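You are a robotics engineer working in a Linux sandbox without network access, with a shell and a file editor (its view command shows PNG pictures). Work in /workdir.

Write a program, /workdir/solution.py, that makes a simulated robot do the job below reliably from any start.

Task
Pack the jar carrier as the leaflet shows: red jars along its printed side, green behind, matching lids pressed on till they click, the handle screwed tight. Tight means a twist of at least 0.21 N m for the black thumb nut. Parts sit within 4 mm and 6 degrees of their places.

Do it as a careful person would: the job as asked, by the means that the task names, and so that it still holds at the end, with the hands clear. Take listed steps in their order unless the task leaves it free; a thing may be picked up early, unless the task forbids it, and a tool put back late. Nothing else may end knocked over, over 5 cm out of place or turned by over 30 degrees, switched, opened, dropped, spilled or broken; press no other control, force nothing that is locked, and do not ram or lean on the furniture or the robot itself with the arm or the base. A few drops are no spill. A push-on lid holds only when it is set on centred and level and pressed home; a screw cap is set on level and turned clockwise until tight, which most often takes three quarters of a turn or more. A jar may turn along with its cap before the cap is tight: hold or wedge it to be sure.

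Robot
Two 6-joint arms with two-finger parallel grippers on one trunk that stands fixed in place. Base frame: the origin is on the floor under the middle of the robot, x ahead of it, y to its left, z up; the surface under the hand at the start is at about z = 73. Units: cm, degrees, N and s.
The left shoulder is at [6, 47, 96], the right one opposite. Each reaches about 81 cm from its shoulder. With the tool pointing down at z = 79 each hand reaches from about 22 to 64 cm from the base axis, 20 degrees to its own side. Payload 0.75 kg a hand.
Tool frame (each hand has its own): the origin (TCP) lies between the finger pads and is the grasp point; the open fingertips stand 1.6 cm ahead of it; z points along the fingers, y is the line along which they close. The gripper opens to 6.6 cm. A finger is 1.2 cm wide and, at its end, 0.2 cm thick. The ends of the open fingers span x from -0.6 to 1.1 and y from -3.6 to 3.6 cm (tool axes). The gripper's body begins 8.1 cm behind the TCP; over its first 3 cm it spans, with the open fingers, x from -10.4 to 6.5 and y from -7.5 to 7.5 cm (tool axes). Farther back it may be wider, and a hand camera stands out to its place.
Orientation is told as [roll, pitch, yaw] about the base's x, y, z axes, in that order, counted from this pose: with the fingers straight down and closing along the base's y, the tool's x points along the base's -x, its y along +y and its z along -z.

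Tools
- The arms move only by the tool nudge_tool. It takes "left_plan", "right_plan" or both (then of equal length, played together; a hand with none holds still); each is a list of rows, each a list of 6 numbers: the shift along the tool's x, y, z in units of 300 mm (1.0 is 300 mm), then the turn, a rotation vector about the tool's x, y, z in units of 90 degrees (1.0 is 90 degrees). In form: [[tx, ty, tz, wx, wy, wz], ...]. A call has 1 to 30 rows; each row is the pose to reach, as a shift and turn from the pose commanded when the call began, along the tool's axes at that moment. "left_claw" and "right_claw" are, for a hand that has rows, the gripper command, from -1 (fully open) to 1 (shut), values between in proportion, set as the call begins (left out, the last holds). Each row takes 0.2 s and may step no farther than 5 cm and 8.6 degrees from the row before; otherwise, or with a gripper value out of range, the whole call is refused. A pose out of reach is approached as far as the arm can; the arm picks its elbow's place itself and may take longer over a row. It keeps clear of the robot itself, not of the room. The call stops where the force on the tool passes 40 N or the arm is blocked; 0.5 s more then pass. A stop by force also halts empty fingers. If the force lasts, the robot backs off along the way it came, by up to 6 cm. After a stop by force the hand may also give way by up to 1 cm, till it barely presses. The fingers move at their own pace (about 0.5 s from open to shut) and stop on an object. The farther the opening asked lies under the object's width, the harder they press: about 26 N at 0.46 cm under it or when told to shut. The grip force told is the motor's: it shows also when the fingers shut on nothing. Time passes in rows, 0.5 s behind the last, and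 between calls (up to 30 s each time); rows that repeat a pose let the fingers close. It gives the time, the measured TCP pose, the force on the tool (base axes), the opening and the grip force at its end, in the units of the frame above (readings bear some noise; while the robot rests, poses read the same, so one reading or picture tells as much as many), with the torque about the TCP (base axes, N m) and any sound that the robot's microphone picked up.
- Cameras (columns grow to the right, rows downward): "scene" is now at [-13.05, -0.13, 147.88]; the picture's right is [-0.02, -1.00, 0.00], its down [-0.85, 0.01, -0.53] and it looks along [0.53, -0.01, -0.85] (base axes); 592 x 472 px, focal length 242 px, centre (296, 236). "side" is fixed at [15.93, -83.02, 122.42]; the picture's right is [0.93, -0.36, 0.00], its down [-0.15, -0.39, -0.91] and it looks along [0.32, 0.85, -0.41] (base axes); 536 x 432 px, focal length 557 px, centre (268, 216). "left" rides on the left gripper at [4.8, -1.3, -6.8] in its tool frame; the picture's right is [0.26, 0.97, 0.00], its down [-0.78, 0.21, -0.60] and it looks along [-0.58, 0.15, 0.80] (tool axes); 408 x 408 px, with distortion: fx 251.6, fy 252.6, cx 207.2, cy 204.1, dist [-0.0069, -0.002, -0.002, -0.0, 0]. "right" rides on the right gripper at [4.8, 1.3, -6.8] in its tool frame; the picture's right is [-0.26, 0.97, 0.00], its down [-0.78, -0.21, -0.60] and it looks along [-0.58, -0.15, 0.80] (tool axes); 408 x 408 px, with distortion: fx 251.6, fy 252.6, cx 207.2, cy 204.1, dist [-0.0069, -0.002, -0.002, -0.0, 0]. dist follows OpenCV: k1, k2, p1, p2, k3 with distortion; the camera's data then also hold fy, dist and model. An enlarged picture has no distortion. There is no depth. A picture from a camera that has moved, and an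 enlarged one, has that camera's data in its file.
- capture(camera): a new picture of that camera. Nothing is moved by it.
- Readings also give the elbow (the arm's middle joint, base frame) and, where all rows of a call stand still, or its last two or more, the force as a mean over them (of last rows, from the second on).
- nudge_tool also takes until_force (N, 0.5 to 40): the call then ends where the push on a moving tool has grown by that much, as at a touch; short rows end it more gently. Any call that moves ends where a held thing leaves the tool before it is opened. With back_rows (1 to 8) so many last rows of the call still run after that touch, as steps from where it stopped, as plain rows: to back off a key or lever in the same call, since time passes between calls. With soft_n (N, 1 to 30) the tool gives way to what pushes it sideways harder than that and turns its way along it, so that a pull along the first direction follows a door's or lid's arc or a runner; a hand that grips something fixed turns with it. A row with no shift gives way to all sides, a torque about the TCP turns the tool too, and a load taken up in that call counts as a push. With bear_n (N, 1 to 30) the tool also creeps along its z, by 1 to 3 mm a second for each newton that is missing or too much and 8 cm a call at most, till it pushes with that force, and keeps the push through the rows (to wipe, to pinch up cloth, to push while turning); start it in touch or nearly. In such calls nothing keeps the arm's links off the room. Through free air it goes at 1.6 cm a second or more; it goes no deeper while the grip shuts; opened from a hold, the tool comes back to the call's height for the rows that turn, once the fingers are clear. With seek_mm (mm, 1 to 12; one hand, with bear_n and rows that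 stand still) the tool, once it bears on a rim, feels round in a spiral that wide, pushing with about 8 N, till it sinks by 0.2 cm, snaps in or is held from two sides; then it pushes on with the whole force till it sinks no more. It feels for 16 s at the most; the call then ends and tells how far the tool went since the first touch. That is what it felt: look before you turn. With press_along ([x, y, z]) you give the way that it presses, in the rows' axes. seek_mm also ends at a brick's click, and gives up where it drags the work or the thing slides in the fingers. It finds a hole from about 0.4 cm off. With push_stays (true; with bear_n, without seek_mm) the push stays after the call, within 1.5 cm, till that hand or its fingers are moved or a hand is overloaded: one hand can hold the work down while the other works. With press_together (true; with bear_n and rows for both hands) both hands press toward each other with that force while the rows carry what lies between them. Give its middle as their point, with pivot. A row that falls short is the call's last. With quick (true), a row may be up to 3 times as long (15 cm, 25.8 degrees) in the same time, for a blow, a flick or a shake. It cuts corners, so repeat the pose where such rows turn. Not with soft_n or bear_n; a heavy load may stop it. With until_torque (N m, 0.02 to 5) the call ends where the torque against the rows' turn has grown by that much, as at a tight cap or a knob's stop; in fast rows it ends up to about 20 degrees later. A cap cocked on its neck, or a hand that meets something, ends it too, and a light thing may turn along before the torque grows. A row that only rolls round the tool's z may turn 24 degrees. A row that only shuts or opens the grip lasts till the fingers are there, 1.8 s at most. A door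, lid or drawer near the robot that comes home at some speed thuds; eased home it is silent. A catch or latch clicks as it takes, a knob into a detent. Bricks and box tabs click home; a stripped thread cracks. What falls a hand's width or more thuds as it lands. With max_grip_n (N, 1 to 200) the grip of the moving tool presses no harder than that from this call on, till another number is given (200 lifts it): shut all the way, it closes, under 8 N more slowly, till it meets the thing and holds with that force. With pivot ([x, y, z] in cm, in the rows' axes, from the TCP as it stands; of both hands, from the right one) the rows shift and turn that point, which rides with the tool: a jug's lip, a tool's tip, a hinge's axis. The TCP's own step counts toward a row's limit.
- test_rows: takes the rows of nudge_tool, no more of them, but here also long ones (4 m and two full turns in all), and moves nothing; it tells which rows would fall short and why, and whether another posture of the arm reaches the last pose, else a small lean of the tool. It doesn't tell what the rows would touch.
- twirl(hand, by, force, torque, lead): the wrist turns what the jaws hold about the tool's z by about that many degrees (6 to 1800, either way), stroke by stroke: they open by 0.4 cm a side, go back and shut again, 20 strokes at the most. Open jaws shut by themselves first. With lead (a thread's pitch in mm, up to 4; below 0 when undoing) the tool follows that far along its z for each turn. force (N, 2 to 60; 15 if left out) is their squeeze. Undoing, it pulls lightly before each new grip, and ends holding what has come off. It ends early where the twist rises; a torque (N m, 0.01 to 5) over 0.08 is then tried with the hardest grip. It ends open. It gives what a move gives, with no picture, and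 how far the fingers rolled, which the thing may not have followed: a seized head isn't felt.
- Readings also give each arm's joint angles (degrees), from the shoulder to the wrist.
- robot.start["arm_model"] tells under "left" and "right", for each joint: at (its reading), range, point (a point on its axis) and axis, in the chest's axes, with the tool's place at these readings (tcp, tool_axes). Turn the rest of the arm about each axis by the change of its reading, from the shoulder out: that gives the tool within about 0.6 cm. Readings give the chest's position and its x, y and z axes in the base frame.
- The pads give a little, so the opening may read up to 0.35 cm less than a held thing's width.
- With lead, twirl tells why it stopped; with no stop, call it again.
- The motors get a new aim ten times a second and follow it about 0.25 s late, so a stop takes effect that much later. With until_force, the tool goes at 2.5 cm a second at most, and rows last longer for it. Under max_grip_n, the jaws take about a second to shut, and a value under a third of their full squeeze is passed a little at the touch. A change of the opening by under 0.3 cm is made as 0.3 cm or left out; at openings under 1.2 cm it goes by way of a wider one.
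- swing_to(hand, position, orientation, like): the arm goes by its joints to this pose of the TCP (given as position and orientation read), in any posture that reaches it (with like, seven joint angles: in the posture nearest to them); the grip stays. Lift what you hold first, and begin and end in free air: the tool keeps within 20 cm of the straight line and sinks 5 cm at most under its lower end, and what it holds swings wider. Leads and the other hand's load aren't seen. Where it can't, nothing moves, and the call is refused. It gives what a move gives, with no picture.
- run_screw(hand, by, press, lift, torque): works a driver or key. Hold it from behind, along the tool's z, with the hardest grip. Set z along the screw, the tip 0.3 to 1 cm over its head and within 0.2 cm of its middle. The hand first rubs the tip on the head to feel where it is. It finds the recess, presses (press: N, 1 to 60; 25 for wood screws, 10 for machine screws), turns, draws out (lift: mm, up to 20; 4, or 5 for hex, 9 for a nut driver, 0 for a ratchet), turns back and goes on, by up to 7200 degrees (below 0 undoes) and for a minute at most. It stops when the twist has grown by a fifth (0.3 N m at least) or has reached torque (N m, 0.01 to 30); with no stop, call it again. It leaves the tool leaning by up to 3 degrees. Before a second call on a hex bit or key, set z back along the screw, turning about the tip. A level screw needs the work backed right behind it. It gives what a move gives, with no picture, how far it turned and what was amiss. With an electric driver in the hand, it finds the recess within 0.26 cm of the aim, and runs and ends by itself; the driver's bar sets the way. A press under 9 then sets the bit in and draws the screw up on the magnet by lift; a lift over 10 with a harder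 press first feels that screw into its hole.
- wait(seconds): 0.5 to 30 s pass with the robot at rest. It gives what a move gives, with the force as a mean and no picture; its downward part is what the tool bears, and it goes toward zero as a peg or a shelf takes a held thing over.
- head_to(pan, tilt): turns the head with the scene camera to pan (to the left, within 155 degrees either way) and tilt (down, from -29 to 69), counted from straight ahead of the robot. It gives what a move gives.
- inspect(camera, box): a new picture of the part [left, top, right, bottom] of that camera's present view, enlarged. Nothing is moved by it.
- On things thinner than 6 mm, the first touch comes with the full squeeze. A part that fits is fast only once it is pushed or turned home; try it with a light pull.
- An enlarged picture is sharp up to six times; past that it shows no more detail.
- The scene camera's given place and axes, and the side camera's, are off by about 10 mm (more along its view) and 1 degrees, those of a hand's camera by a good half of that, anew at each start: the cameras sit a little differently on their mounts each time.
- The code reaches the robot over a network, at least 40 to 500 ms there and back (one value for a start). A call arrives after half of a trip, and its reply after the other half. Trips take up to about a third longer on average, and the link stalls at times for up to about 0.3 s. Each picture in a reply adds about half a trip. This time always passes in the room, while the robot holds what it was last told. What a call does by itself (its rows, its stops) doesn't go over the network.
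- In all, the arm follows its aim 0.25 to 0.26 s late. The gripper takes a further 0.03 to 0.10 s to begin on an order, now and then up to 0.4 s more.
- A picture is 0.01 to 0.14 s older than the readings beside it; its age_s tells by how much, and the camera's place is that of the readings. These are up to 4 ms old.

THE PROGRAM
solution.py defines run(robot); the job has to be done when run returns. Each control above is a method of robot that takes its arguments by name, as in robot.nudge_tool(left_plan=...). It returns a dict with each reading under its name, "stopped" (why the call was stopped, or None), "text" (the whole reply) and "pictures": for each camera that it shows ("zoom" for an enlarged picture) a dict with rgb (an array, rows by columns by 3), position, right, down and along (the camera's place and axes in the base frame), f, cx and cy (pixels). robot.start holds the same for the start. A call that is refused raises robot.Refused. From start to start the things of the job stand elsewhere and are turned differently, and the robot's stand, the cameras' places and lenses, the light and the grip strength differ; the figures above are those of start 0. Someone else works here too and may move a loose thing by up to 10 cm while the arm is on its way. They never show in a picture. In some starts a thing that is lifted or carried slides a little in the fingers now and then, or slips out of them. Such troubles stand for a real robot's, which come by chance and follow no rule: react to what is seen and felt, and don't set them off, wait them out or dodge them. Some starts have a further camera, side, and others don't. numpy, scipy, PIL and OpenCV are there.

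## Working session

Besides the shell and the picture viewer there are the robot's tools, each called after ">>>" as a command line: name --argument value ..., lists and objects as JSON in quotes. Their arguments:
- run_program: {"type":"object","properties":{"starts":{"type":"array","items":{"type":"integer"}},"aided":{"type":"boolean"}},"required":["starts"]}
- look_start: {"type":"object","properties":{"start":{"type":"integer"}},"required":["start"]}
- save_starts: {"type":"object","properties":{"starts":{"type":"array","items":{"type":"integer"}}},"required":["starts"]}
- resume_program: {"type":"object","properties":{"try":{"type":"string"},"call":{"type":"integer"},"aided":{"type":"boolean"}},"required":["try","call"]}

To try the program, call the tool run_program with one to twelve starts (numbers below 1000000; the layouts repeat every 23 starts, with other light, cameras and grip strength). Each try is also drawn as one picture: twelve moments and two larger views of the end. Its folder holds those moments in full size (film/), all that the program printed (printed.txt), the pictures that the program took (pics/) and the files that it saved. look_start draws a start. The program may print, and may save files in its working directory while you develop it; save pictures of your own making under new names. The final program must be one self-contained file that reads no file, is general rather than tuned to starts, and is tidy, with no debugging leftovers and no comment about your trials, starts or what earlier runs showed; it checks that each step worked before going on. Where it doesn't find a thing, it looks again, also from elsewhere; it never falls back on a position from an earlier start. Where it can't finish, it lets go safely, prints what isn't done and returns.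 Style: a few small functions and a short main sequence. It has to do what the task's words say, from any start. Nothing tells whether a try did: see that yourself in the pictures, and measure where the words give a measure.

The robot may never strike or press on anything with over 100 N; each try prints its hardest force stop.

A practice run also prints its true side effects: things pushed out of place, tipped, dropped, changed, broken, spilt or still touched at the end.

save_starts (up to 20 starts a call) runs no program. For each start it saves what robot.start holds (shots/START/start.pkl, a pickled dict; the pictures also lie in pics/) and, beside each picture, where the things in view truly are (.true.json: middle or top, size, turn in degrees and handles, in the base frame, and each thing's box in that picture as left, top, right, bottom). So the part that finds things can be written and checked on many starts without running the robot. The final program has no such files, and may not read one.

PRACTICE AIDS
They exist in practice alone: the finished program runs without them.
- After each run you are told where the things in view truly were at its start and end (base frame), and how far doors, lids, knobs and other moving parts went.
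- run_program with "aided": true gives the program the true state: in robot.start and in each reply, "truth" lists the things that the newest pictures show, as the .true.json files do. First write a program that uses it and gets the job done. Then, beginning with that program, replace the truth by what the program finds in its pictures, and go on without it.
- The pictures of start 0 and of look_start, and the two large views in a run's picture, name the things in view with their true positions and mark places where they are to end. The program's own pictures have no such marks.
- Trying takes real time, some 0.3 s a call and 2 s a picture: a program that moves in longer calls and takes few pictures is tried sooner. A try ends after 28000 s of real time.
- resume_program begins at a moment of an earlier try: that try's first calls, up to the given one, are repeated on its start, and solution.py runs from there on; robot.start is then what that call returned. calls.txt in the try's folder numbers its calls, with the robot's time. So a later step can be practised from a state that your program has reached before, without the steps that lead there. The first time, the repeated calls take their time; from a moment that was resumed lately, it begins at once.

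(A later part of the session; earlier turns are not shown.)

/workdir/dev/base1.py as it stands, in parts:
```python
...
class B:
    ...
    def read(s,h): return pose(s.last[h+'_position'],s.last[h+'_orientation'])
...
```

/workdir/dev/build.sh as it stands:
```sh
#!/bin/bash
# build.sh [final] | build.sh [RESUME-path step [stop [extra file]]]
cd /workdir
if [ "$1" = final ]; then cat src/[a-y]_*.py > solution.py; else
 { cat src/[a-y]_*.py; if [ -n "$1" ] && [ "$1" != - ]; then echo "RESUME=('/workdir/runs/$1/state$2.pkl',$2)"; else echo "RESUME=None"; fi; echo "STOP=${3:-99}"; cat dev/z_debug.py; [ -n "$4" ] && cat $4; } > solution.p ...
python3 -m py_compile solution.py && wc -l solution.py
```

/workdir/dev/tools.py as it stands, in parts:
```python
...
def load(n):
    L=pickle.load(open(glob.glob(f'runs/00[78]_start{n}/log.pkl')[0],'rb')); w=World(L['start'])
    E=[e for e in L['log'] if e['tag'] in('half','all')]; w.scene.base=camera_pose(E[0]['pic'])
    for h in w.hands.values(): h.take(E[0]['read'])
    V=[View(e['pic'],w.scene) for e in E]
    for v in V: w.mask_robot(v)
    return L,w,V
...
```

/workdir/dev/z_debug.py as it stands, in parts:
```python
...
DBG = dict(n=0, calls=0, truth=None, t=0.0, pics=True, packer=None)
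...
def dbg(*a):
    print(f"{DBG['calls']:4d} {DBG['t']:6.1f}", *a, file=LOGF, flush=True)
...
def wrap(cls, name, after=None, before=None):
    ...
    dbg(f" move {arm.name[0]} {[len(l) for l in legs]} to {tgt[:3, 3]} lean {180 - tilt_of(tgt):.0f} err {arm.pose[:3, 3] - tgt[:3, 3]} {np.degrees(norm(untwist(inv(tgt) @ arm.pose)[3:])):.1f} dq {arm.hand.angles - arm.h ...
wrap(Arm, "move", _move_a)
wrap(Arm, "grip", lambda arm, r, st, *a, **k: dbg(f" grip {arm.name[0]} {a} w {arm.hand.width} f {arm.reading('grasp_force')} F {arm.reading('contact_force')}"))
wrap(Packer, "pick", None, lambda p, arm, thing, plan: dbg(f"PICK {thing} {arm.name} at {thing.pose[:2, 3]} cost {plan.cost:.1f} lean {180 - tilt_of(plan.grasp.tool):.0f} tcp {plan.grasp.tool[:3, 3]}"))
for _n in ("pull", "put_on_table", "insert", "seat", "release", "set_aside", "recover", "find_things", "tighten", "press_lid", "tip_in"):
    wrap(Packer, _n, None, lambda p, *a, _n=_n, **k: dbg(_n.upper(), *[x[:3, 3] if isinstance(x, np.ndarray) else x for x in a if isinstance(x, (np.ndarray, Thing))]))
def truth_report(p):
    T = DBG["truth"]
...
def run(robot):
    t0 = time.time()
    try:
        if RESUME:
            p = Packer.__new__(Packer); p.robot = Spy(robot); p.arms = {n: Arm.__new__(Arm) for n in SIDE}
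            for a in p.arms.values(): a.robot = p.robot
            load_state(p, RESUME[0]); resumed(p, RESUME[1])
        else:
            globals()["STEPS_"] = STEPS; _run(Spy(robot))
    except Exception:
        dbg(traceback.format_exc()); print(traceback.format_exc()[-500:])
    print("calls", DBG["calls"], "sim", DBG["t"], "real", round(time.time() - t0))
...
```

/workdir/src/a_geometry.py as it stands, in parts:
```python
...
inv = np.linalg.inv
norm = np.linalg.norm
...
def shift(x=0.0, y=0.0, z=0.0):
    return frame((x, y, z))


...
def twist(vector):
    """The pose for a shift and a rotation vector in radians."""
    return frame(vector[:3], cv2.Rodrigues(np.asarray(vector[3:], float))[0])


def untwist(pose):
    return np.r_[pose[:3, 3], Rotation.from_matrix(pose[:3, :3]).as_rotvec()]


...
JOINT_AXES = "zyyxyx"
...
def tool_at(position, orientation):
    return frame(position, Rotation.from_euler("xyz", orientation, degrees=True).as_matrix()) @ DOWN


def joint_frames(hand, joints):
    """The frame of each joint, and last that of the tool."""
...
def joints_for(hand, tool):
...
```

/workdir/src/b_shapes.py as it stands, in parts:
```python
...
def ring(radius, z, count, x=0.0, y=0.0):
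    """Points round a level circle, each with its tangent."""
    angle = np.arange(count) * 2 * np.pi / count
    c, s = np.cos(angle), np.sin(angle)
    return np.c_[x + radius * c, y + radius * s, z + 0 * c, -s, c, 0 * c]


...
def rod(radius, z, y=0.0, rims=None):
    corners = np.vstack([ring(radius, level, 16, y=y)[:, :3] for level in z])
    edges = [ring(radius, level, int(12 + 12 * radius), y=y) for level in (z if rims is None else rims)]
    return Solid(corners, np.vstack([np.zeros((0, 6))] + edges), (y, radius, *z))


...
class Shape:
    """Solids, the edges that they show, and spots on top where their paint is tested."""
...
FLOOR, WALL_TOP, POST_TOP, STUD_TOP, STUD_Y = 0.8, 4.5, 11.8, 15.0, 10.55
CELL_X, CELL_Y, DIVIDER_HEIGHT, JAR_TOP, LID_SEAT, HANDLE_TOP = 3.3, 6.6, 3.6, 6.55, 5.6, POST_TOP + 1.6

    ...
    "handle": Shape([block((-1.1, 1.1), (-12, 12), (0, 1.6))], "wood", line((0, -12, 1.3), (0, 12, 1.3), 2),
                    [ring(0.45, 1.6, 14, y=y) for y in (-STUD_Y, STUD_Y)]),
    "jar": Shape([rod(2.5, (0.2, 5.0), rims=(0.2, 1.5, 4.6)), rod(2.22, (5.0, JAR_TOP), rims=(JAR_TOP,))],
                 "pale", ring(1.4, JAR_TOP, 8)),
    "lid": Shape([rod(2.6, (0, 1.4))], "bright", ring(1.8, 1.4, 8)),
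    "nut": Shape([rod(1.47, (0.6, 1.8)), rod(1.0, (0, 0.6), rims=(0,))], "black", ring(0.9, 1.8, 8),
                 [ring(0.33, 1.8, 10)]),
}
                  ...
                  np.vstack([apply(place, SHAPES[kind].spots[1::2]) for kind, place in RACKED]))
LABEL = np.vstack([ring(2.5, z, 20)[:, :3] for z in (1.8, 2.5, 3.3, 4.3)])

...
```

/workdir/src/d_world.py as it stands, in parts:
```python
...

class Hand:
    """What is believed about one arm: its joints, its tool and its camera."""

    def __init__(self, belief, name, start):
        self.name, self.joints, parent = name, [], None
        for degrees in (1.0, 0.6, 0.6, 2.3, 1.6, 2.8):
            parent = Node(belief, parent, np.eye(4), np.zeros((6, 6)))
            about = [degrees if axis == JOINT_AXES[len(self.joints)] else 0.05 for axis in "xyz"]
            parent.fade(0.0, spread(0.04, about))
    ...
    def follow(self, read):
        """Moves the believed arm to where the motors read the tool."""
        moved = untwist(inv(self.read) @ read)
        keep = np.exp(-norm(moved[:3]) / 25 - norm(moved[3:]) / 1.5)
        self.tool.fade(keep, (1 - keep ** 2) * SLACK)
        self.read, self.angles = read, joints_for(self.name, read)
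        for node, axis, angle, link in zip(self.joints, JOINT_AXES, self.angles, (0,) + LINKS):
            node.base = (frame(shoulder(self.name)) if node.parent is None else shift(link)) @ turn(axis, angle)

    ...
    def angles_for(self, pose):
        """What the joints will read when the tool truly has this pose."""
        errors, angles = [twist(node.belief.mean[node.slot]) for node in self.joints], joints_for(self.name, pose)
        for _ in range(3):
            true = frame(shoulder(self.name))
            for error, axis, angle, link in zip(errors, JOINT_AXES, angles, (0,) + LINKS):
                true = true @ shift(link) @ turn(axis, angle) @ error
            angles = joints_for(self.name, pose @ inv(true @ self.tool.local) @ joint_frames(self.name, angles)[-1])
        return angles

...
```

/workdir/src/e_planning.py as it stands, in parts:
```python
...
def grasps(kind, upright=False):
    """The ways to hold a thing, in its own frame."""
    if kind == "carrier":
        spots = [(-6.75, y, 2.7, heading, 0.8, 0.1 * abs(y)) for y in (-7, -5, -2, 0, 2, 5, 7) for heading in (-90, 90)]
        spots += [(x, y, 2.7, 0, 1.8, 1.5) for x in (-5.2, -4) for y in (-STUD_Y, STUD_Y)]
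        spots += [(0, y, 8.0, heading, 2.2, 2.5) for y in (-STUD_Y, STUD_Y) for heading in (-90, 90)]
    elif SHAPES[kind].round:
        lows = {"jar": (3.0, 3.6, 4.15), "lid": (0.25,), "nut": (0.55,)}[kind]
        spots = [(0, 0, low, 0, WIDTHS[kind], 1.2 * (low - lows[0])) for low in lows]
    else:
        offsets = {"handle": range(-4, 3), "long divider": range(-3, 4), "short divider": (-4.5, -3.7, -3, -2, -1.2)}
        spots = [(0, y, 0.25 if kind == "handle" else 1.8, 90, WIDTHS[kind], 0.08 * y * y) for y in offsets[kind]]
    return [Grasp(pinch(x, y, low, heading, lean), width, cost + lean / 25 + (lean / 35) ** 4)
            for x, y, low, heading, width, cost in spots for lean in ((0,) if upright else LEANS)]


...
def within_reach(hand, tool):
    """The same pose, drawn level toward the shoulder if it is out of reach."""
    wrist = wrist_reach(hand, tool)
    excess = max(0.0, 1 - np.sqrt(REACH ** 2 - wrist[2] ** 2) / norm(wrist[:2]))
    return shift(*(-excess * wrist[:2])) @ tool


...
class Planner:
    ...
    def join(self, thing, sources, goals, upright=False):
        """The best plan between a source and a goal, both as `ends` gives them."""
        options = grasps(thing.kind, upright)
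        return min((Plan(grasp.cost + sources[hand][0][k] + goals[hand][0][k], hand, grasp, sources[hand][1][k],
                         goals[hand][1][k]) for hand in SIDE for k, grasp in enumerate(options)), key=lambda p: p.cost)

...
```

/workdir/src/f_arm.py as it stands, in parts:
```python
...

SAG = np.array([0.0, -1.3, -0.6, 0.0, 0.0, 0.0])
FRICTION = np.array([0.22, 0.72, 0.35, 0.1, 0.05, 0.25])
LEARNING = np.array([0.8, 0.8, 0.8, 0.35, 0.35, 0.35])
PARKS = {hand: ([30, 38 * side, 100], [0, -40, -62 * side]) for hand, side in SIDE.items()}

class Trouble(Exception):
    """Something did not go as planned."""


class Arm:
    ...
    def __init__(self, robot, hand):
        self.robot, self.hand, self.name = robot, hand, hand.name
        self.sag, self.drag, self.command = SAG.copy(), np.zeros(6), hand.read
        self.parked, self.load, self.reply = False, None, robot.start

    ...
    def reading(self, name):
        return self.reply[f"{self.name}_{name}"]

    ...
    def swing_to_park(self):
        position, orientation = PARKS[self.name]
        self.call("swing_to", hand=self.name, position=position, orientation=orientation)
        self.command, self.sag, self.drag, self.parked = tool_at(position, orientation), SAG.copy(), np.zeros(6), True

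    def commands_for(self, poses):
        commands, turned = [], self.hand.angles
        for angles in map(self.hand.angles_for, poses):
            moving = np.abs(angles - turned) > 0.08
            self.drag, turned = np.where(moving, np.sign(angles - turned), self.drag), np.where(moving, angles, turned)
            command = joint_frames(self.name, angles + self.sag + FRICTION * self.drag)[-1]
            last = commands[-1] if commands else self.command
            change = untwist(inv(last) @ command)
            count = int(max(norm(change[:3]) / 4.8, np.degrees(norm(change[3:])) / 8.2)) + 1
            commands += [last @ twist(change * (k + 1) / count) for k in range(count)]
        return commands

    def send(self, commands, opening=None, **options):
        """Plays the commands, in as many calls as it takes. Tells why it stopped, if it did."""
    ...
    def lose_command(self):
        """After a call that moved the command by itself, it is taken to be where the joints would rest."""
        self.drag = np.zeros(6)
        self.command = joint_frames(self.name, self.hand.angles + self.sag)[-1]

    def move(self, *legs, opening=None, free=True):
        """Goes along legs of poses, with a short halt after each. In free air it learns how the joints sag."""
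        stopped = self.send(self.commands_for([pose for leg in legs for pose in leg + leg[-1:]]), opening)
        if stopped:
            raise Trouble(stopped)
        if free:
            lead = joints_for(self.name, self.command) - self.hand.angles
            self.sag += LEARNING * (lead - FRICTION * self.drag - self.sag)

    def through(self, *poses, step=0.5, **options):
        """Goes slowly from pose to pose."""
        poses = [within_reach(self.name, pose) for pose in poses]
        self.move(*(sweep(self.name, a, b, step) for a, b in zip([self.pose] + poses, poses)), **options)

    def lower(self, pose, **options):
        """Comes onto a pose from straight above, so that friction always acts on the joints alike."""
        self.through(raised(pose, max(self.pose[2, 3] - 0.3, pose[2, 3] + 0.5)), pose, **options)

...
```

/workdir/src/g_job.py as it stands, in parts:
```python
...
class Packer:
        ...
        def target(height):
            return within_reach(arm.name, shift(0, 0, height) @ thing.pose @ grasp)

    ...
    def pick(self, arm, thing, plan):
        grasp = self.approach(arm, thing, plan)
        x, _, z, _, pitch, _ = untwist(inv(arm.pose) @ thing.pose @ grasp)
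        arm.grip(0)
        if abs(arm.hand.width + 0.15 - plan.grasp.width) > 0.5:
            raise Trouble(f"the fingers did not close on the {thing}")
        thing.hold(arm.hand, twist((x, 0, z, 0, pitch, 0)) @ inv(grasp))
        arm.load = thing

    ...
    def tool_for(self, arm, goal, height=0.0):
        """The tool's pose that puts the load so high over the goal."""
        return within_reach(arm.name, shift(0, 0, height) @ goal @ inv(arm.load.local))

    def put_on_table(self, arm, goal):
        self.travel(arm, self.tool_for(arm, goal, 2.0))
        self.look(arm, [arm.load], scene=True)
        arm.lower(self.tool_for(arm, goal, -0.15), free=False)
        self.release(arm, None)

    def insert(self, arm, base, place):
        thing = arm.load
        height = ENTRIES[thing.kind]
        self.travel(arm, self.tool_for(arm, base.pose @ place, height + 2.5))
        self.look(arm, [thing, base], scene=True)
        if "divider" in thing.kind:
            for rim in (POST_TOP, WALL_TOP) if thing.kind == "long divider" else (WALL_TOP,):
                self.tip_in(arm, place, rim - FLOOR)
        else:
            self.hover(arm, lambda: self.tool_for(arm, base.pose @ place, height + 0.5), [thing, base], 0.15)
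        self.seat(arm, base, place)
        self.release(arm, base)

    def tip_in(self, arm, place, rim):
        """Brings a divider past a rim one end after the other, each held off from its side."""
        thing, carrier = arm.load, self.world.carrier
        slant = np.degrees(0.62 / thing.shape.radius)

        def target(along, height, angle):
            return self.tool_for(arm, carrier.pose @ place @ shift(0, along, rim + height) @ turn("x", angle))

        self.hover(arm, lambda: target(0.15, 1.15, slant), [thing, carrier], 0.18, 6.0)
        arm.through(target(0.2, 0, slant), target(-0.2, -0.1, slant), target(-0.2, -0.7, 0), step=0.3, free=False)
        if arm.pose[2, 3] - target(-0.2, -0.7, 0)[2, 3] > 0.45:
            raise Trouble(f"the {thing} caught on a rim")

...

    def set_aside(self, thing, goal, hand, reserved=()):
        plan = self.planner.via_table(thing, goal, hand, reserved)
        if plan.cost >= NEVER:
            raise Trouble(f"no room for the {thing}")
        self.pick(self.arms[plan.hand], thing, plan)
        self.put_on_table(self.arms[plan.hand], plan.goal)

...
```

View /tmp/m.jpg

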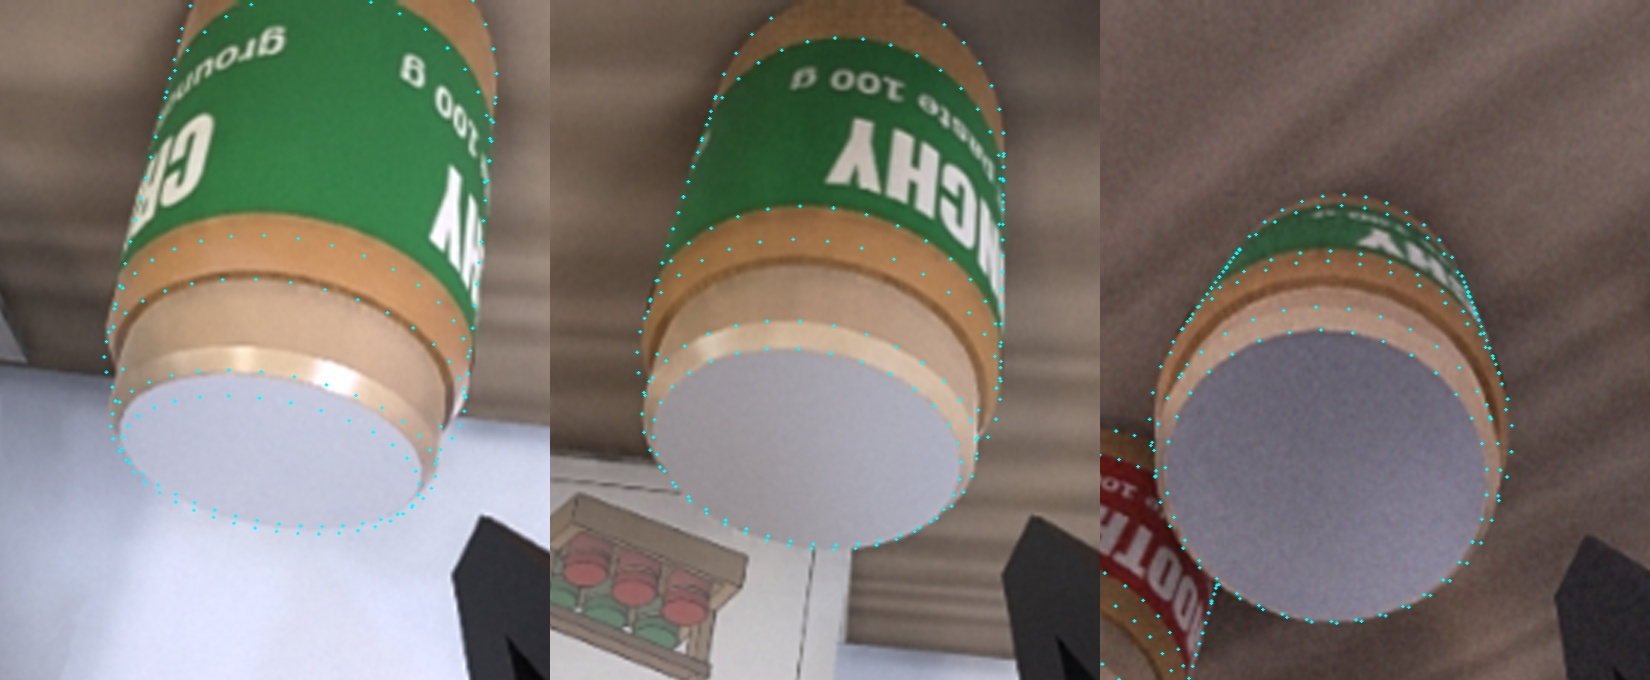

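```bash
cd /workdir; python3 - <<'E'
p='src/b_shapes.py'; s=open(p).read()
s=s.replace("= 3.3, 6.6, 3.6, 6.55, 5.6,","= 3.3, 6.6, 3.6, 6.8, 5.6,")
s=s.replace('''Shape([rod(2.5, (0.2, 5.0), rims=(0.2, 1.5, 4.6)), rod(2.22, (5.0, JAR_TOP), rims=(JAR_TOP,))],
                 "pale", ring(1.4, JAR_TOP, 8)),''','''Shape([rod(2.5, (0.25, 5.55), rims=(0.25, 1.48, 5.06)), rod(2.21, (5.55, 6.6), rims=()),
                  rod(2.03, (6.6, JAR_TOP), rims=(JAR_TOP,))], "pale", ring(1.4, JAR_TOP, 8)),''')
s=s.replace("[ring(0.45, 1.6, 14, y=y)","[ring(0.47, 1.6, 14, y=y)").replace("rod(1.0, (0, 0.6), rims=(0,))","rod(0.9, (0, 0.6), rims=(0,))").replace("[ring(0.33, 1.8, 10)]","[ring(0.36, 1.8, 10)]")
s=s.replace("for z in (1.8, 2.5, 3.3, 4.3)]","for z in (1.8, 2.5, 3.3, 4.7)]")
open(p,'w').write(s)
p='src/e_planning.py'; s=open(p).read()
s=s.replace('"jar": (3.0, 3.6, 4.15)','"jar": (4.0, 4.4)').replace("1.2 * (low - lows[0])","2.0 * (low - lows[0])")
open(p,'w').write(s)
p='src/d_world.py'; s=open(p).read()
s=s.replace('''        moved = untwist(inv(self.read) @ read)
        keep = np.exp(-norm(moved[:3]) / 25 - norm(moved[3:]) / 1.5)
''','''        keep = lasting(self.read, read)
''')
s=s.replace('''class Hand:''','''def lasting(before, after):
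    """The share of an arm's slack that stays as it is when the tool goes from one pose to another."""
    moved = untwist(inv(before) @ after)
    return np.exp(-norm(moved[:3]) / 25 - norm(moved[3:]) / 1.5)


class Hand:''')
s=s.replace('''        errors, angles = [twist(node.belief.mean[node.slot]) for node in self.joints], joints_for(self.name, pose)
''','''        mean, angles = self.tool.belief.mean, joints_for(self.name, pose)
        errors = [twist(mean[node.slot]) for node in self.joints]
        tool = self.tool.base @ twist(lasting(self.tool.pose, pose) * mean[self.tool.slot])
''').replace("inv(true @ self.tool.local)","inv(true @ tool)")
open(p,'w').write(s)

p='src/f_arm.py'; s=open(p).read()
s=s.replace('''SAG = np.array([0.0, -1.3, -0.6, 0.0, 0.0, 0.0])
''','''STIFFNESS = np.array([100, 290, 280, 25, 45, 10])
''')
s=s.replace('''class Trouble(''','''def giving(hand, angles, weight, point):
    """How far each joint gives under a weight at a point, which is told from the joints' frames."""
    frames = np.array(joint_frames(hand, angles))
    axes = frames[np.arange(6), :3, ["xyz".index(axis) for axis in JOINT_AXES]]
    torques = (axes * np.cross(point - frames[:6, :3, 3], (0, 0, -weight))).sum(1) / 100
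    return np.degrees(torques / STIFFNESS)


def sagging(angles):
    """How far the joints give under the arm's own weight."""
    upper, fore, tool = np.cos(np.radians(np.cumsum(angles[[1, 2, 4]])))
    return np.array([0, 0.42 * upper + 0.94 * fore + 0.2 * tool, 0.58 * fore + 0.2 * tool, 0, 0, 0])


class Trouble(''')
s=s.replace("self.sag, self.drag, self.command = SAG.copy(), np.zeros(6), hand.read","self.bias, self.drag, self.command = np.zeros(6), np.zeros(6), hand.read")
s=s.replace("self.command, self.sag, self.drag, self.parked = tool_at(position, orientation), SAG.copy(), np.zeros(6), True","self.command, self.bias, self.drag, self.parked = tool_at(position, orientation), np.zeros(6), np.zeros(6), True")
s=s.replace('''    def commands_for(self, poses):
        commands, turned = [], self.hand.angles
        for angles in map(self.hand.angles_for, poses):''','''    def lead(self, angles, push=0.0):
        """How far the commands have to lead the joints for the tool to push down with that force."""
        weight = WEIGHTS.get(self.load.kind, 0) if self.load else 0
        return (self.bias + FRICTION * self.drag - sagging(angles)
                + giving(self.name, angles, push - weight, joint_frames(self.name, angles)[-1][:3, 3]))

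    def commands_for(self, poses, pushes=0.0):
        commands, turned = [], self.hand.angles
        for angles, push in zip(map(self.hand.angles_for, poses), np.broadcast_to(pushes, len(poses))):''')
s=s.replace("angles + self.sag + FRICTION * self.drag)[-1]","angles + self.lead(angles, push))[-1]")
s=s.replace("self.hand.angles + self.sag)[-1]","self.hand.angles + self.lead(self.hand.angles))[-1]")
s=s.replace('''            lead = joints_for(self.name, self.command) - self.hand.angles
            self.sag += LEARNING * (lead - FRICTION * self.drag - self.sag)
''','''            angles = self.hand.angles
            self.bias += LEARNING * (joints_for(self.name, self.command) - angles - self.lead(angles)).clip(-1, 1)

    def press(self, pose, force, start=0.0):
        """Pushes straight down with a force that grows to so many N, if the tool is held at this pose."""
        pushes = np.r_[np.linspace(start, force, int(abs(force - start) / 2.5) + 2)[1:], force]
        return self.send(self.commands_for([within_reach(self.name, pose)] * len(pushes), pushes))
''')
s=s.replace('''PARKS =''','''WEIGHTS = {"jar": 1.8, "handle": 0.5}
PARKS =''')
s=s.replace("LEARNING = np.array([0.8, 0.8, 0.8, 0.35, 0.35, 0.35])","LEARNING = np.array([0.6, 0.6, 0.6, 0.3, 0.3, 0.3])")
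open(p,'w').write(s)

p='src/g_job.py'; s=open(p).read()
s=s.replace("twist((x, 0, z, 0, pitch, 0)) @ inv(grasp))","twist((x, 0, z, 0, pitch, 0)) @ inv(plan.grasp.tool))")
a=s.index("        if arm.pose[2, 3] - target(-0.2, -0.7, 0)"); b=s.index("    def set_aside(")
s=s[:a]+'''        if self.sink(arm, target(-0.2, -0.7, 0), 0.45) > 0.45:
            raise Trouble(f"the {thing} caught on a rim")

    def sink(self, arm, pose, tolerance, forces=(4, 8)):
        """Pushes harder and harder till the tool is about down at the pose. Tells how far above it stays."""
        last = 0
        for force in forces:
            if arm.pose[2, 3] - pose[2, 3] < tolerance:
                break
            arm.press(pose, force, last)
            last = force
        return arm.pose[2, 3] - pose[2, 3]

    def seat(self, arm, base, place):
        pose = self.tool_for(arm, base.pose @ place)
        arm.through(pose, step=0.4, free=False)
        if self.sink(arm, pose, 0.05, (3, 6, 10)) > 0.4:
            raise Trouble(f"the {arm.load} did not go home")
        arm.press(arm.pose, 1.5, 1.5)

    def press_lid(self, arm, jar, place):
        pose = self.tool_for(arm, jar.pose @ place)
        arm.through(shift(0, 0, 0.6) @ pose, step=0.3, free=False)
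        last = 0
        for force in (5, 10, 15, 20, 25, 30):
            arm.press(pose, force, last)
            last = force
            if "click" in arm.reply["text"]:
                break
        arm.press(arm.pose, 1.5, last)

'''+s[b:]
s=s.replace('''        self.seat(arm, base, place)
        self.release''','''        (self.press_lid if thing.kind == "lid" else self.seat)(arm, base, place)
        self.release''')
s=s.replace('''        arm.lower(self.tool_for(arm, goal, -0.15), free=False)
''','''        arm.lower(self.tool_for(arm, goal), free=False)
        self.sink(arm, self.tool_for(arm, goal), 0.05, (3,))
''')
open(p,'w').write(s)
p='dev/z_debug.py'; s=open(p).read()
s=s.replace('''wrap(Arm, "move", _move_a)''','''wrap(Arm, "move", _move_a)
MOVES = open("moves.pkl", "wb")
def _send_a(arm, r, st, commands, *a, **k):
    pickle.dump(dict(hand=arm.name, qc=joints_for(arm.name, arm.command), q=arm.hand.angles, q0=st, drag=arm.drag, load=arm.load.kind if arm.load else None, by=traceback.extract_stack()[-3].name, n=len(commands), call=DBG["calls"], F=arm.reading("contact_force"), T=arm.reading("wrist_torque"), qr=arm.reading("joint angles"), bias=arm.bias.copy(), stop=r, z=arm.pose[2, 3]), MOVES); MOVES.flush()
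wrap(Arm, "send", _send_a, lambda arm, *a, **k: arm.hand.angles.copy())
wrap(Arm, "press", lambda arm, r, st, tgt, force, *a: dbg(f" press {arm.name[0]} {force} err {arm.pose[:3, 3] - tgt[:3, 3]} {np.degrees(norm(untwist(inv(tgt) @ arm.pose)[3:])):.1f} dq {arm.hand.angles - arm.hand.angles_for(tgt)} F {arm.reading('contact_force')} T {arm.reading('wrist_torque')} w {arm.hand.width}"))''')
s=s.replace("print(traceback.format_exc()[-500:])","print(traceback.format_exc().strip().split(chr(10))[-1][-200:])").replace("dbg(traceback.format_exc());","dbg(' / '.join(l.strip() for l in traceback.format_exc().split(chr(10)) if 'in new' not in l and 'r = old' not in l and '~~' not in l and '^^' not in l)[-700:]);")
open(p,'w').write(s)
E
cat dev/par.sh dev/t_survey.py; dev/build.sh - 0 15; time dev/par.sh dev/t_survey.py 2>&1 | sort -n | cut -c1-170
```

```text
#!/bin/bash
# usage: par.sh script  -> runs on starts 0-19 in two halves
export OMP_NUM_THREADS=1 OPENBLAS_NUM_THREADS=1
python3 $1 0 1 2 3 4 5 6 7 8 9 > /tmp/o1 2>&1 &
python3 $1 10 11 12 13 14 15 16 17 18 19 > /tmp/o2 2>&1; wait; cat /tmp/o1 /tmp/o2 | sed 's/\b0\././g'
exec(open('dev/tools.py').read())
if __name__=='__main__':
  for n in map(int,sys.argv[1:]):
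    L,w,V=load(n); t0=time.time()
    w.level_camera(V[:2]); w.survey(V[:2],V[2])
    print(n,len(w.known()),errs(w,L['start']['truth']),round(time.time()-t0,1),'s',end=' | ')
    cv2.imwrite(f'/tmp/det{n}.png',overlay(V[2],w)[120:380,:,::-1])
    pickle.dump(w,open(f'/tmp/w{n}.pkl','wb'))
    sup=w.update(V[:2]); print(*[f'{k[:5]} {min([sup.get(t,0) for t in w.known(k)]+[1]):.2f}' for k in COUNTS])
1671 solution.py
0 20 off [ .3 -1.1] rot -.5 worst .09 lid col 0 12.2 s | carri .86 jar .86 lid .91 rack .92 long  .92 short .92 handl .94 nut .98
1 20 off [-.9 -1.1] rot -.1 worst .09 jar col 0 11.0 s | carri .88 jar .88 lid .97 rack .72 long  .88 short .94 handl .91 nut .97
2 20 off [-.3  1.7] rot 1.0 worst .08 jar col 0 11.6 s | carri .89 jar .86 lid .96 rack .79 long  .87 short .93 handl .96 nut .95
3 20 off [-.1 -1. ] rot -.8 worst .09 jar col 0 10.9 s | carri .88 jar .86 lid .99 rack .84 long  .92 short .98 handl .95 nut .98
4 20 off [-1.5 -1.3] rot -1.2 worst .10 lid col 0 11.8 s | carri .91 jar .87 lid .96 rack .85 long  .98 short .98 handl .97 nut .95
5 20 off [-.8  .8] rot -.3 worst .07 lid col 0 12.4 s | carri .90 jar .81 lid .99 rack .84 long  .96 short .98 handl .94 nut .95
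6 20 off [ .5 -. ] rot .8 worst .11 handle col 0 12.6 s | carri .88 jar .89 lid .95 rack .90 long  .91 short .98 handl .94 nut .93
7 20 off [-1.  -2.2] rot -.8 worst .07 lid col 0 11.5 s | carri .92 jar .86 lid .96 rack .86 long  .98 short .98 handl .93 nut .95
8 20 off [-.1  . ] rot -.3 worst .08 jar col 0 11.4 s | carri .90 jar .87 lid .97 rack .93 long  .90 short .85 handl .91 nut .95
9 20 off [ .6 -.9] rot -.3 worst .11 handle col 0 12.7 s | carri .89 jar .77 lid .99 rack .80 long  .95 short .96 handl .92 nut .97
10 20 off [-1.4 -.5] rot -.4 worst .09 lid col 0 11.5 s | carri .93 jar .91 lid .97 rack .90 long  .92 short .94 handl .97 nut .98
11 20 off [-1.1  .3] rot -.4 worst .08 jar col 0 11.2 s | carri .95 jar .88 lid .97 rack .87 long  .95 short .98 handl .93 nut .92
12 20 off [2.2 .4] rot .2 worst .08 handle col 0 12.4 s | carri .89 jar .85 lid .97 rack .97 long  .97 short .98 handl .90 nut .95
13 20 off [-.3  .1] rot .1 worst .06 jar col 0 12.3 s | carri .94 jar .88 lid .99 rack .75 long  .95 short .98 handl .93 nut .87
14 20 off [-.1 -.2] rot .2 worst .09 handle col 0 12.2 s | carri .91 jar .89 lid .96 rack .78 long  .89 short .93 handl .96 nut 1.00
15 20 off [-.5 -1.1] rot -.4 worst .09 jar col 0 12.0 s | carri .88 jar .87 lid .93 rack .78 long  .93 short .97 handl .97 nut .90
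16 20 off [-.1  1.4] rot .6 worst .07 lid col 0 12.1 s | carri .94 jar .88 lid .97 rack .97 long  .90 short 1.00 handl .94 nut .95
17 20 off [-2.5  .5] rot 1.0 worst .07 jar col 0 11.7 s | carri .92 jar .86 lid .96 rack .90 long  .96 short .95 handl .96 nut .93
18 20 off [ .3 -2.1] rot -.9 worst .08 lid col 0 11.7 s | carri .90 jar .87 lid .96 rack .77 long  .94 short .95 handl .93 nut .97
19 20 off [-.6  .9] rot .6 worst .07 handle col 0 11.6 s | carri .88 jar .90 lid .97 rack .88 long  .96 short .97 handl .96 nut .93
real	2m3.208s
user	4m1.962s
sys	0m1.181s
```

```bash
cd /workdir; dev/build.sh - 0 15; cat src/f_arm.py | sed -n 1,125p; ls runs | tail -5
```

```text
1671 solution.py

# ---------------------------------------------------------------- moving an arm

STIFFNESS = np.array([100, 290, 280, 25, 45, 10])
FRICTION = np.array([0.22, 0.72, 0.35, 0.1, 0.05, 0.25])
LEARNING = np.array([0.6, 0.6, 0.6, 0.3, 0.3, 0.3])
WEIGHTS = {"jar": 1.8, "handle": 0.5}
PARKS = {hand: ([30, 38 * side, 100], [0, -40, -62 * side]) for hand, side in SIDE.items()}


def giving(hand, angles, weight, point):
    """How far each joint gives under a weight at a point, which is told from the joints' frames."""
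    frames = np.array(joint_frames(hand, angles))
    axes = frames[np.arange(6), :3, ["xyz".index(axis) for axis in JOINT_AXES]]
    torques = (axes * np.cross(point - frames[:6, :3, 3], (0, 0, -weight))).sum(1) / 100
    return np.degrees(torques / STIFFNESS)


def sagging(angles):
    """How far the joints give under the arm's own weight."""
    upper, fore, tool = np.cos(np.radians(np.cumsum(angles[[1, 2, 4]])))
    return np.array([0, 0.42 * upper + 0.94 * fore + 0.2 * tool, 0.58 * fore + 0.2 * tool, 0, 0, 0])


class Trouble(Exception):
    """Something did not go as planned."""


class Arm:
    """Brings the tool to true poses, leading each joint's command by its sag and friction."""

    def __init__(self, robot, hand):
        self.robot, self.hand, self.name = robot, hand, hand.name
        self.bias, self.drag, self.command = np.zeros(6), np.zeros(6), hand.read
        self.parked, self.load, self.reply = False, None, robot.start

    @property
    def pose(self):
        return self.hand.tool.pose

    def reading(self, name):
        return self.reply[f"{self.name}_{name}"]

    def call(self, tool, **arguments):
        self.reply = getattr(self.robot, tool)(**arguments)
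        self.hand.take(self.reply)
        return self.reply

    def swing_to_park(self):
        position, orientation = PARKS[self.name]
        self.call("swing_to", hand=self.name, position=position, orientation=orientation)
        self.command, self.bias, self.drag, self.parked = tool_at(position, orientation), np.zeros(6), np.zeros(6), True

    def lead(self, angles, push=0.0):
        """How far the commands have to lead the joints for the tool to push down with that force."""
        weight = WEIGHTS.get(self.load.kind, 0) if self.load else 0
        return (self.bias + FRICTION * self.drag - sagging(angles)
                + giving(self.name, angles, push - weight, joint_frames(self.name, angles)[-1][:3, 3]))

    def commands_for(self, poses, pushes=0.0):
        commands, turned = [], self.hand.angles
        for angles, push in zip(map(self.hand.angles_for, poses), np.broadcast_to(pushes, len(poses))):
            moving = np.abs(angles - turned) > 0.08
            self.drag, turned = np.where(moving, np.sign(angles - turned), self.drag), np.where(moving, angles, turned)
            command = joint_frames(self.name, angles + self.lead(angles, push))[-1]
            last = commands[-1] if commands else self.command
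            change = untwist(inv(last) @ command)
            count = int(max(norm(change[:3]) / 4.8, np.degrees(norm(change[3:])) / 8.2)) + 1
            commands += [last @ twist(change * (k + 1) / count) for k in range(count)]
        return commands

    def send(self, commands, opening=None, **options):
        """Plays the commands, in as many calls as it takes. Tells why it stopped, if it did."""
        if opening is not None:
            options[self.name + "_claw"] = float(np.clip(1 - opening / 3.3, -1, 1))
        for first in range(0, len(commands), 30):
            chunk = commands[first:first + 30]
            rows = [(untwist(inv(self.command) @ command) / np.repeat((30, np.pi / 2), 3)).tolist() for command in chunk]
            self.call("nudge_tool", **{self.name + "_plan": rows}, **options)
            self.command, self.parked = chunk[-1], False
            if self.reply["stopped"] or "bear_n" in options:
                self.lose_command()
            if self.reply["stopped"]:
                break
        return self.reply["stopped"]

    def lose_command(self):
        """After a call that moved the command by itself, it is taken to be where the joints would rest."""
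        self.drag = np.zeros(6)
        self.command = joint_frames(self.name, self.hand.angles + self.lead(self.hand.angles))[-1]

    def move(self, *legs, opening=None, free=True):
        """Goes along legs of poses, with a short halt after each. In free air it learns how the joints sag."""
        stopped = self.send(self.commands_for([pose for leg in legs for pose in leg + leg[-1:]]), opening)
        if stopped:
            raise Trouble(stopped)
        if free:
            angles = self.hand.angles
            self.bias += LEARNING * (joints_for(self.name, self.command) - angles - self.lead(angles)).clip(-1, 1)

    def press(self, pose, force, start=0.0):
        """Pushes straight down with a force that grows to so many N, if the tool is held at this pose."""
        pushes = np.r_[np.linspace(start, force, int(abs(force - start) / 2.5) + 2)[1:], force]
        return self.send(self.commands_for([within_reach(self.name, pose)] * len(pushes), pushes))

    def through(self, *poses, step=0.5, **options):
        """Goes slowly from pose to pose."""
        poses = [within_reach(self.name, pose) for pose in poses]
        self.move(*(sweep(self.name, a, b, step) for a, b in zip([self.pose] + poses, poses)), **options)

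    def lower(self, pose, **options):
        """Comes onto a pose from straight above, so that friction always acts on the joints alike."""
        self.through(raised(pose, max(self.pose[2, 3] - 0.3, pose[2, 3] + 0.5)), pose, **options)

    def miss(self, pose, lever=3.0):
        """How far sideways the tool is from a pose, with its turn counted at so many cm."""
        return np.hypot(norm(pose[:2, 3] - self.pose[:2, 3]), lever * norm(untwist(inv(pose) @ self.pose)[3:]))

    def grip(self, opening):
        self.send([self.command] * 3, opening)
010_start3
011_start1
011_start10
011_start3
011_start9
```

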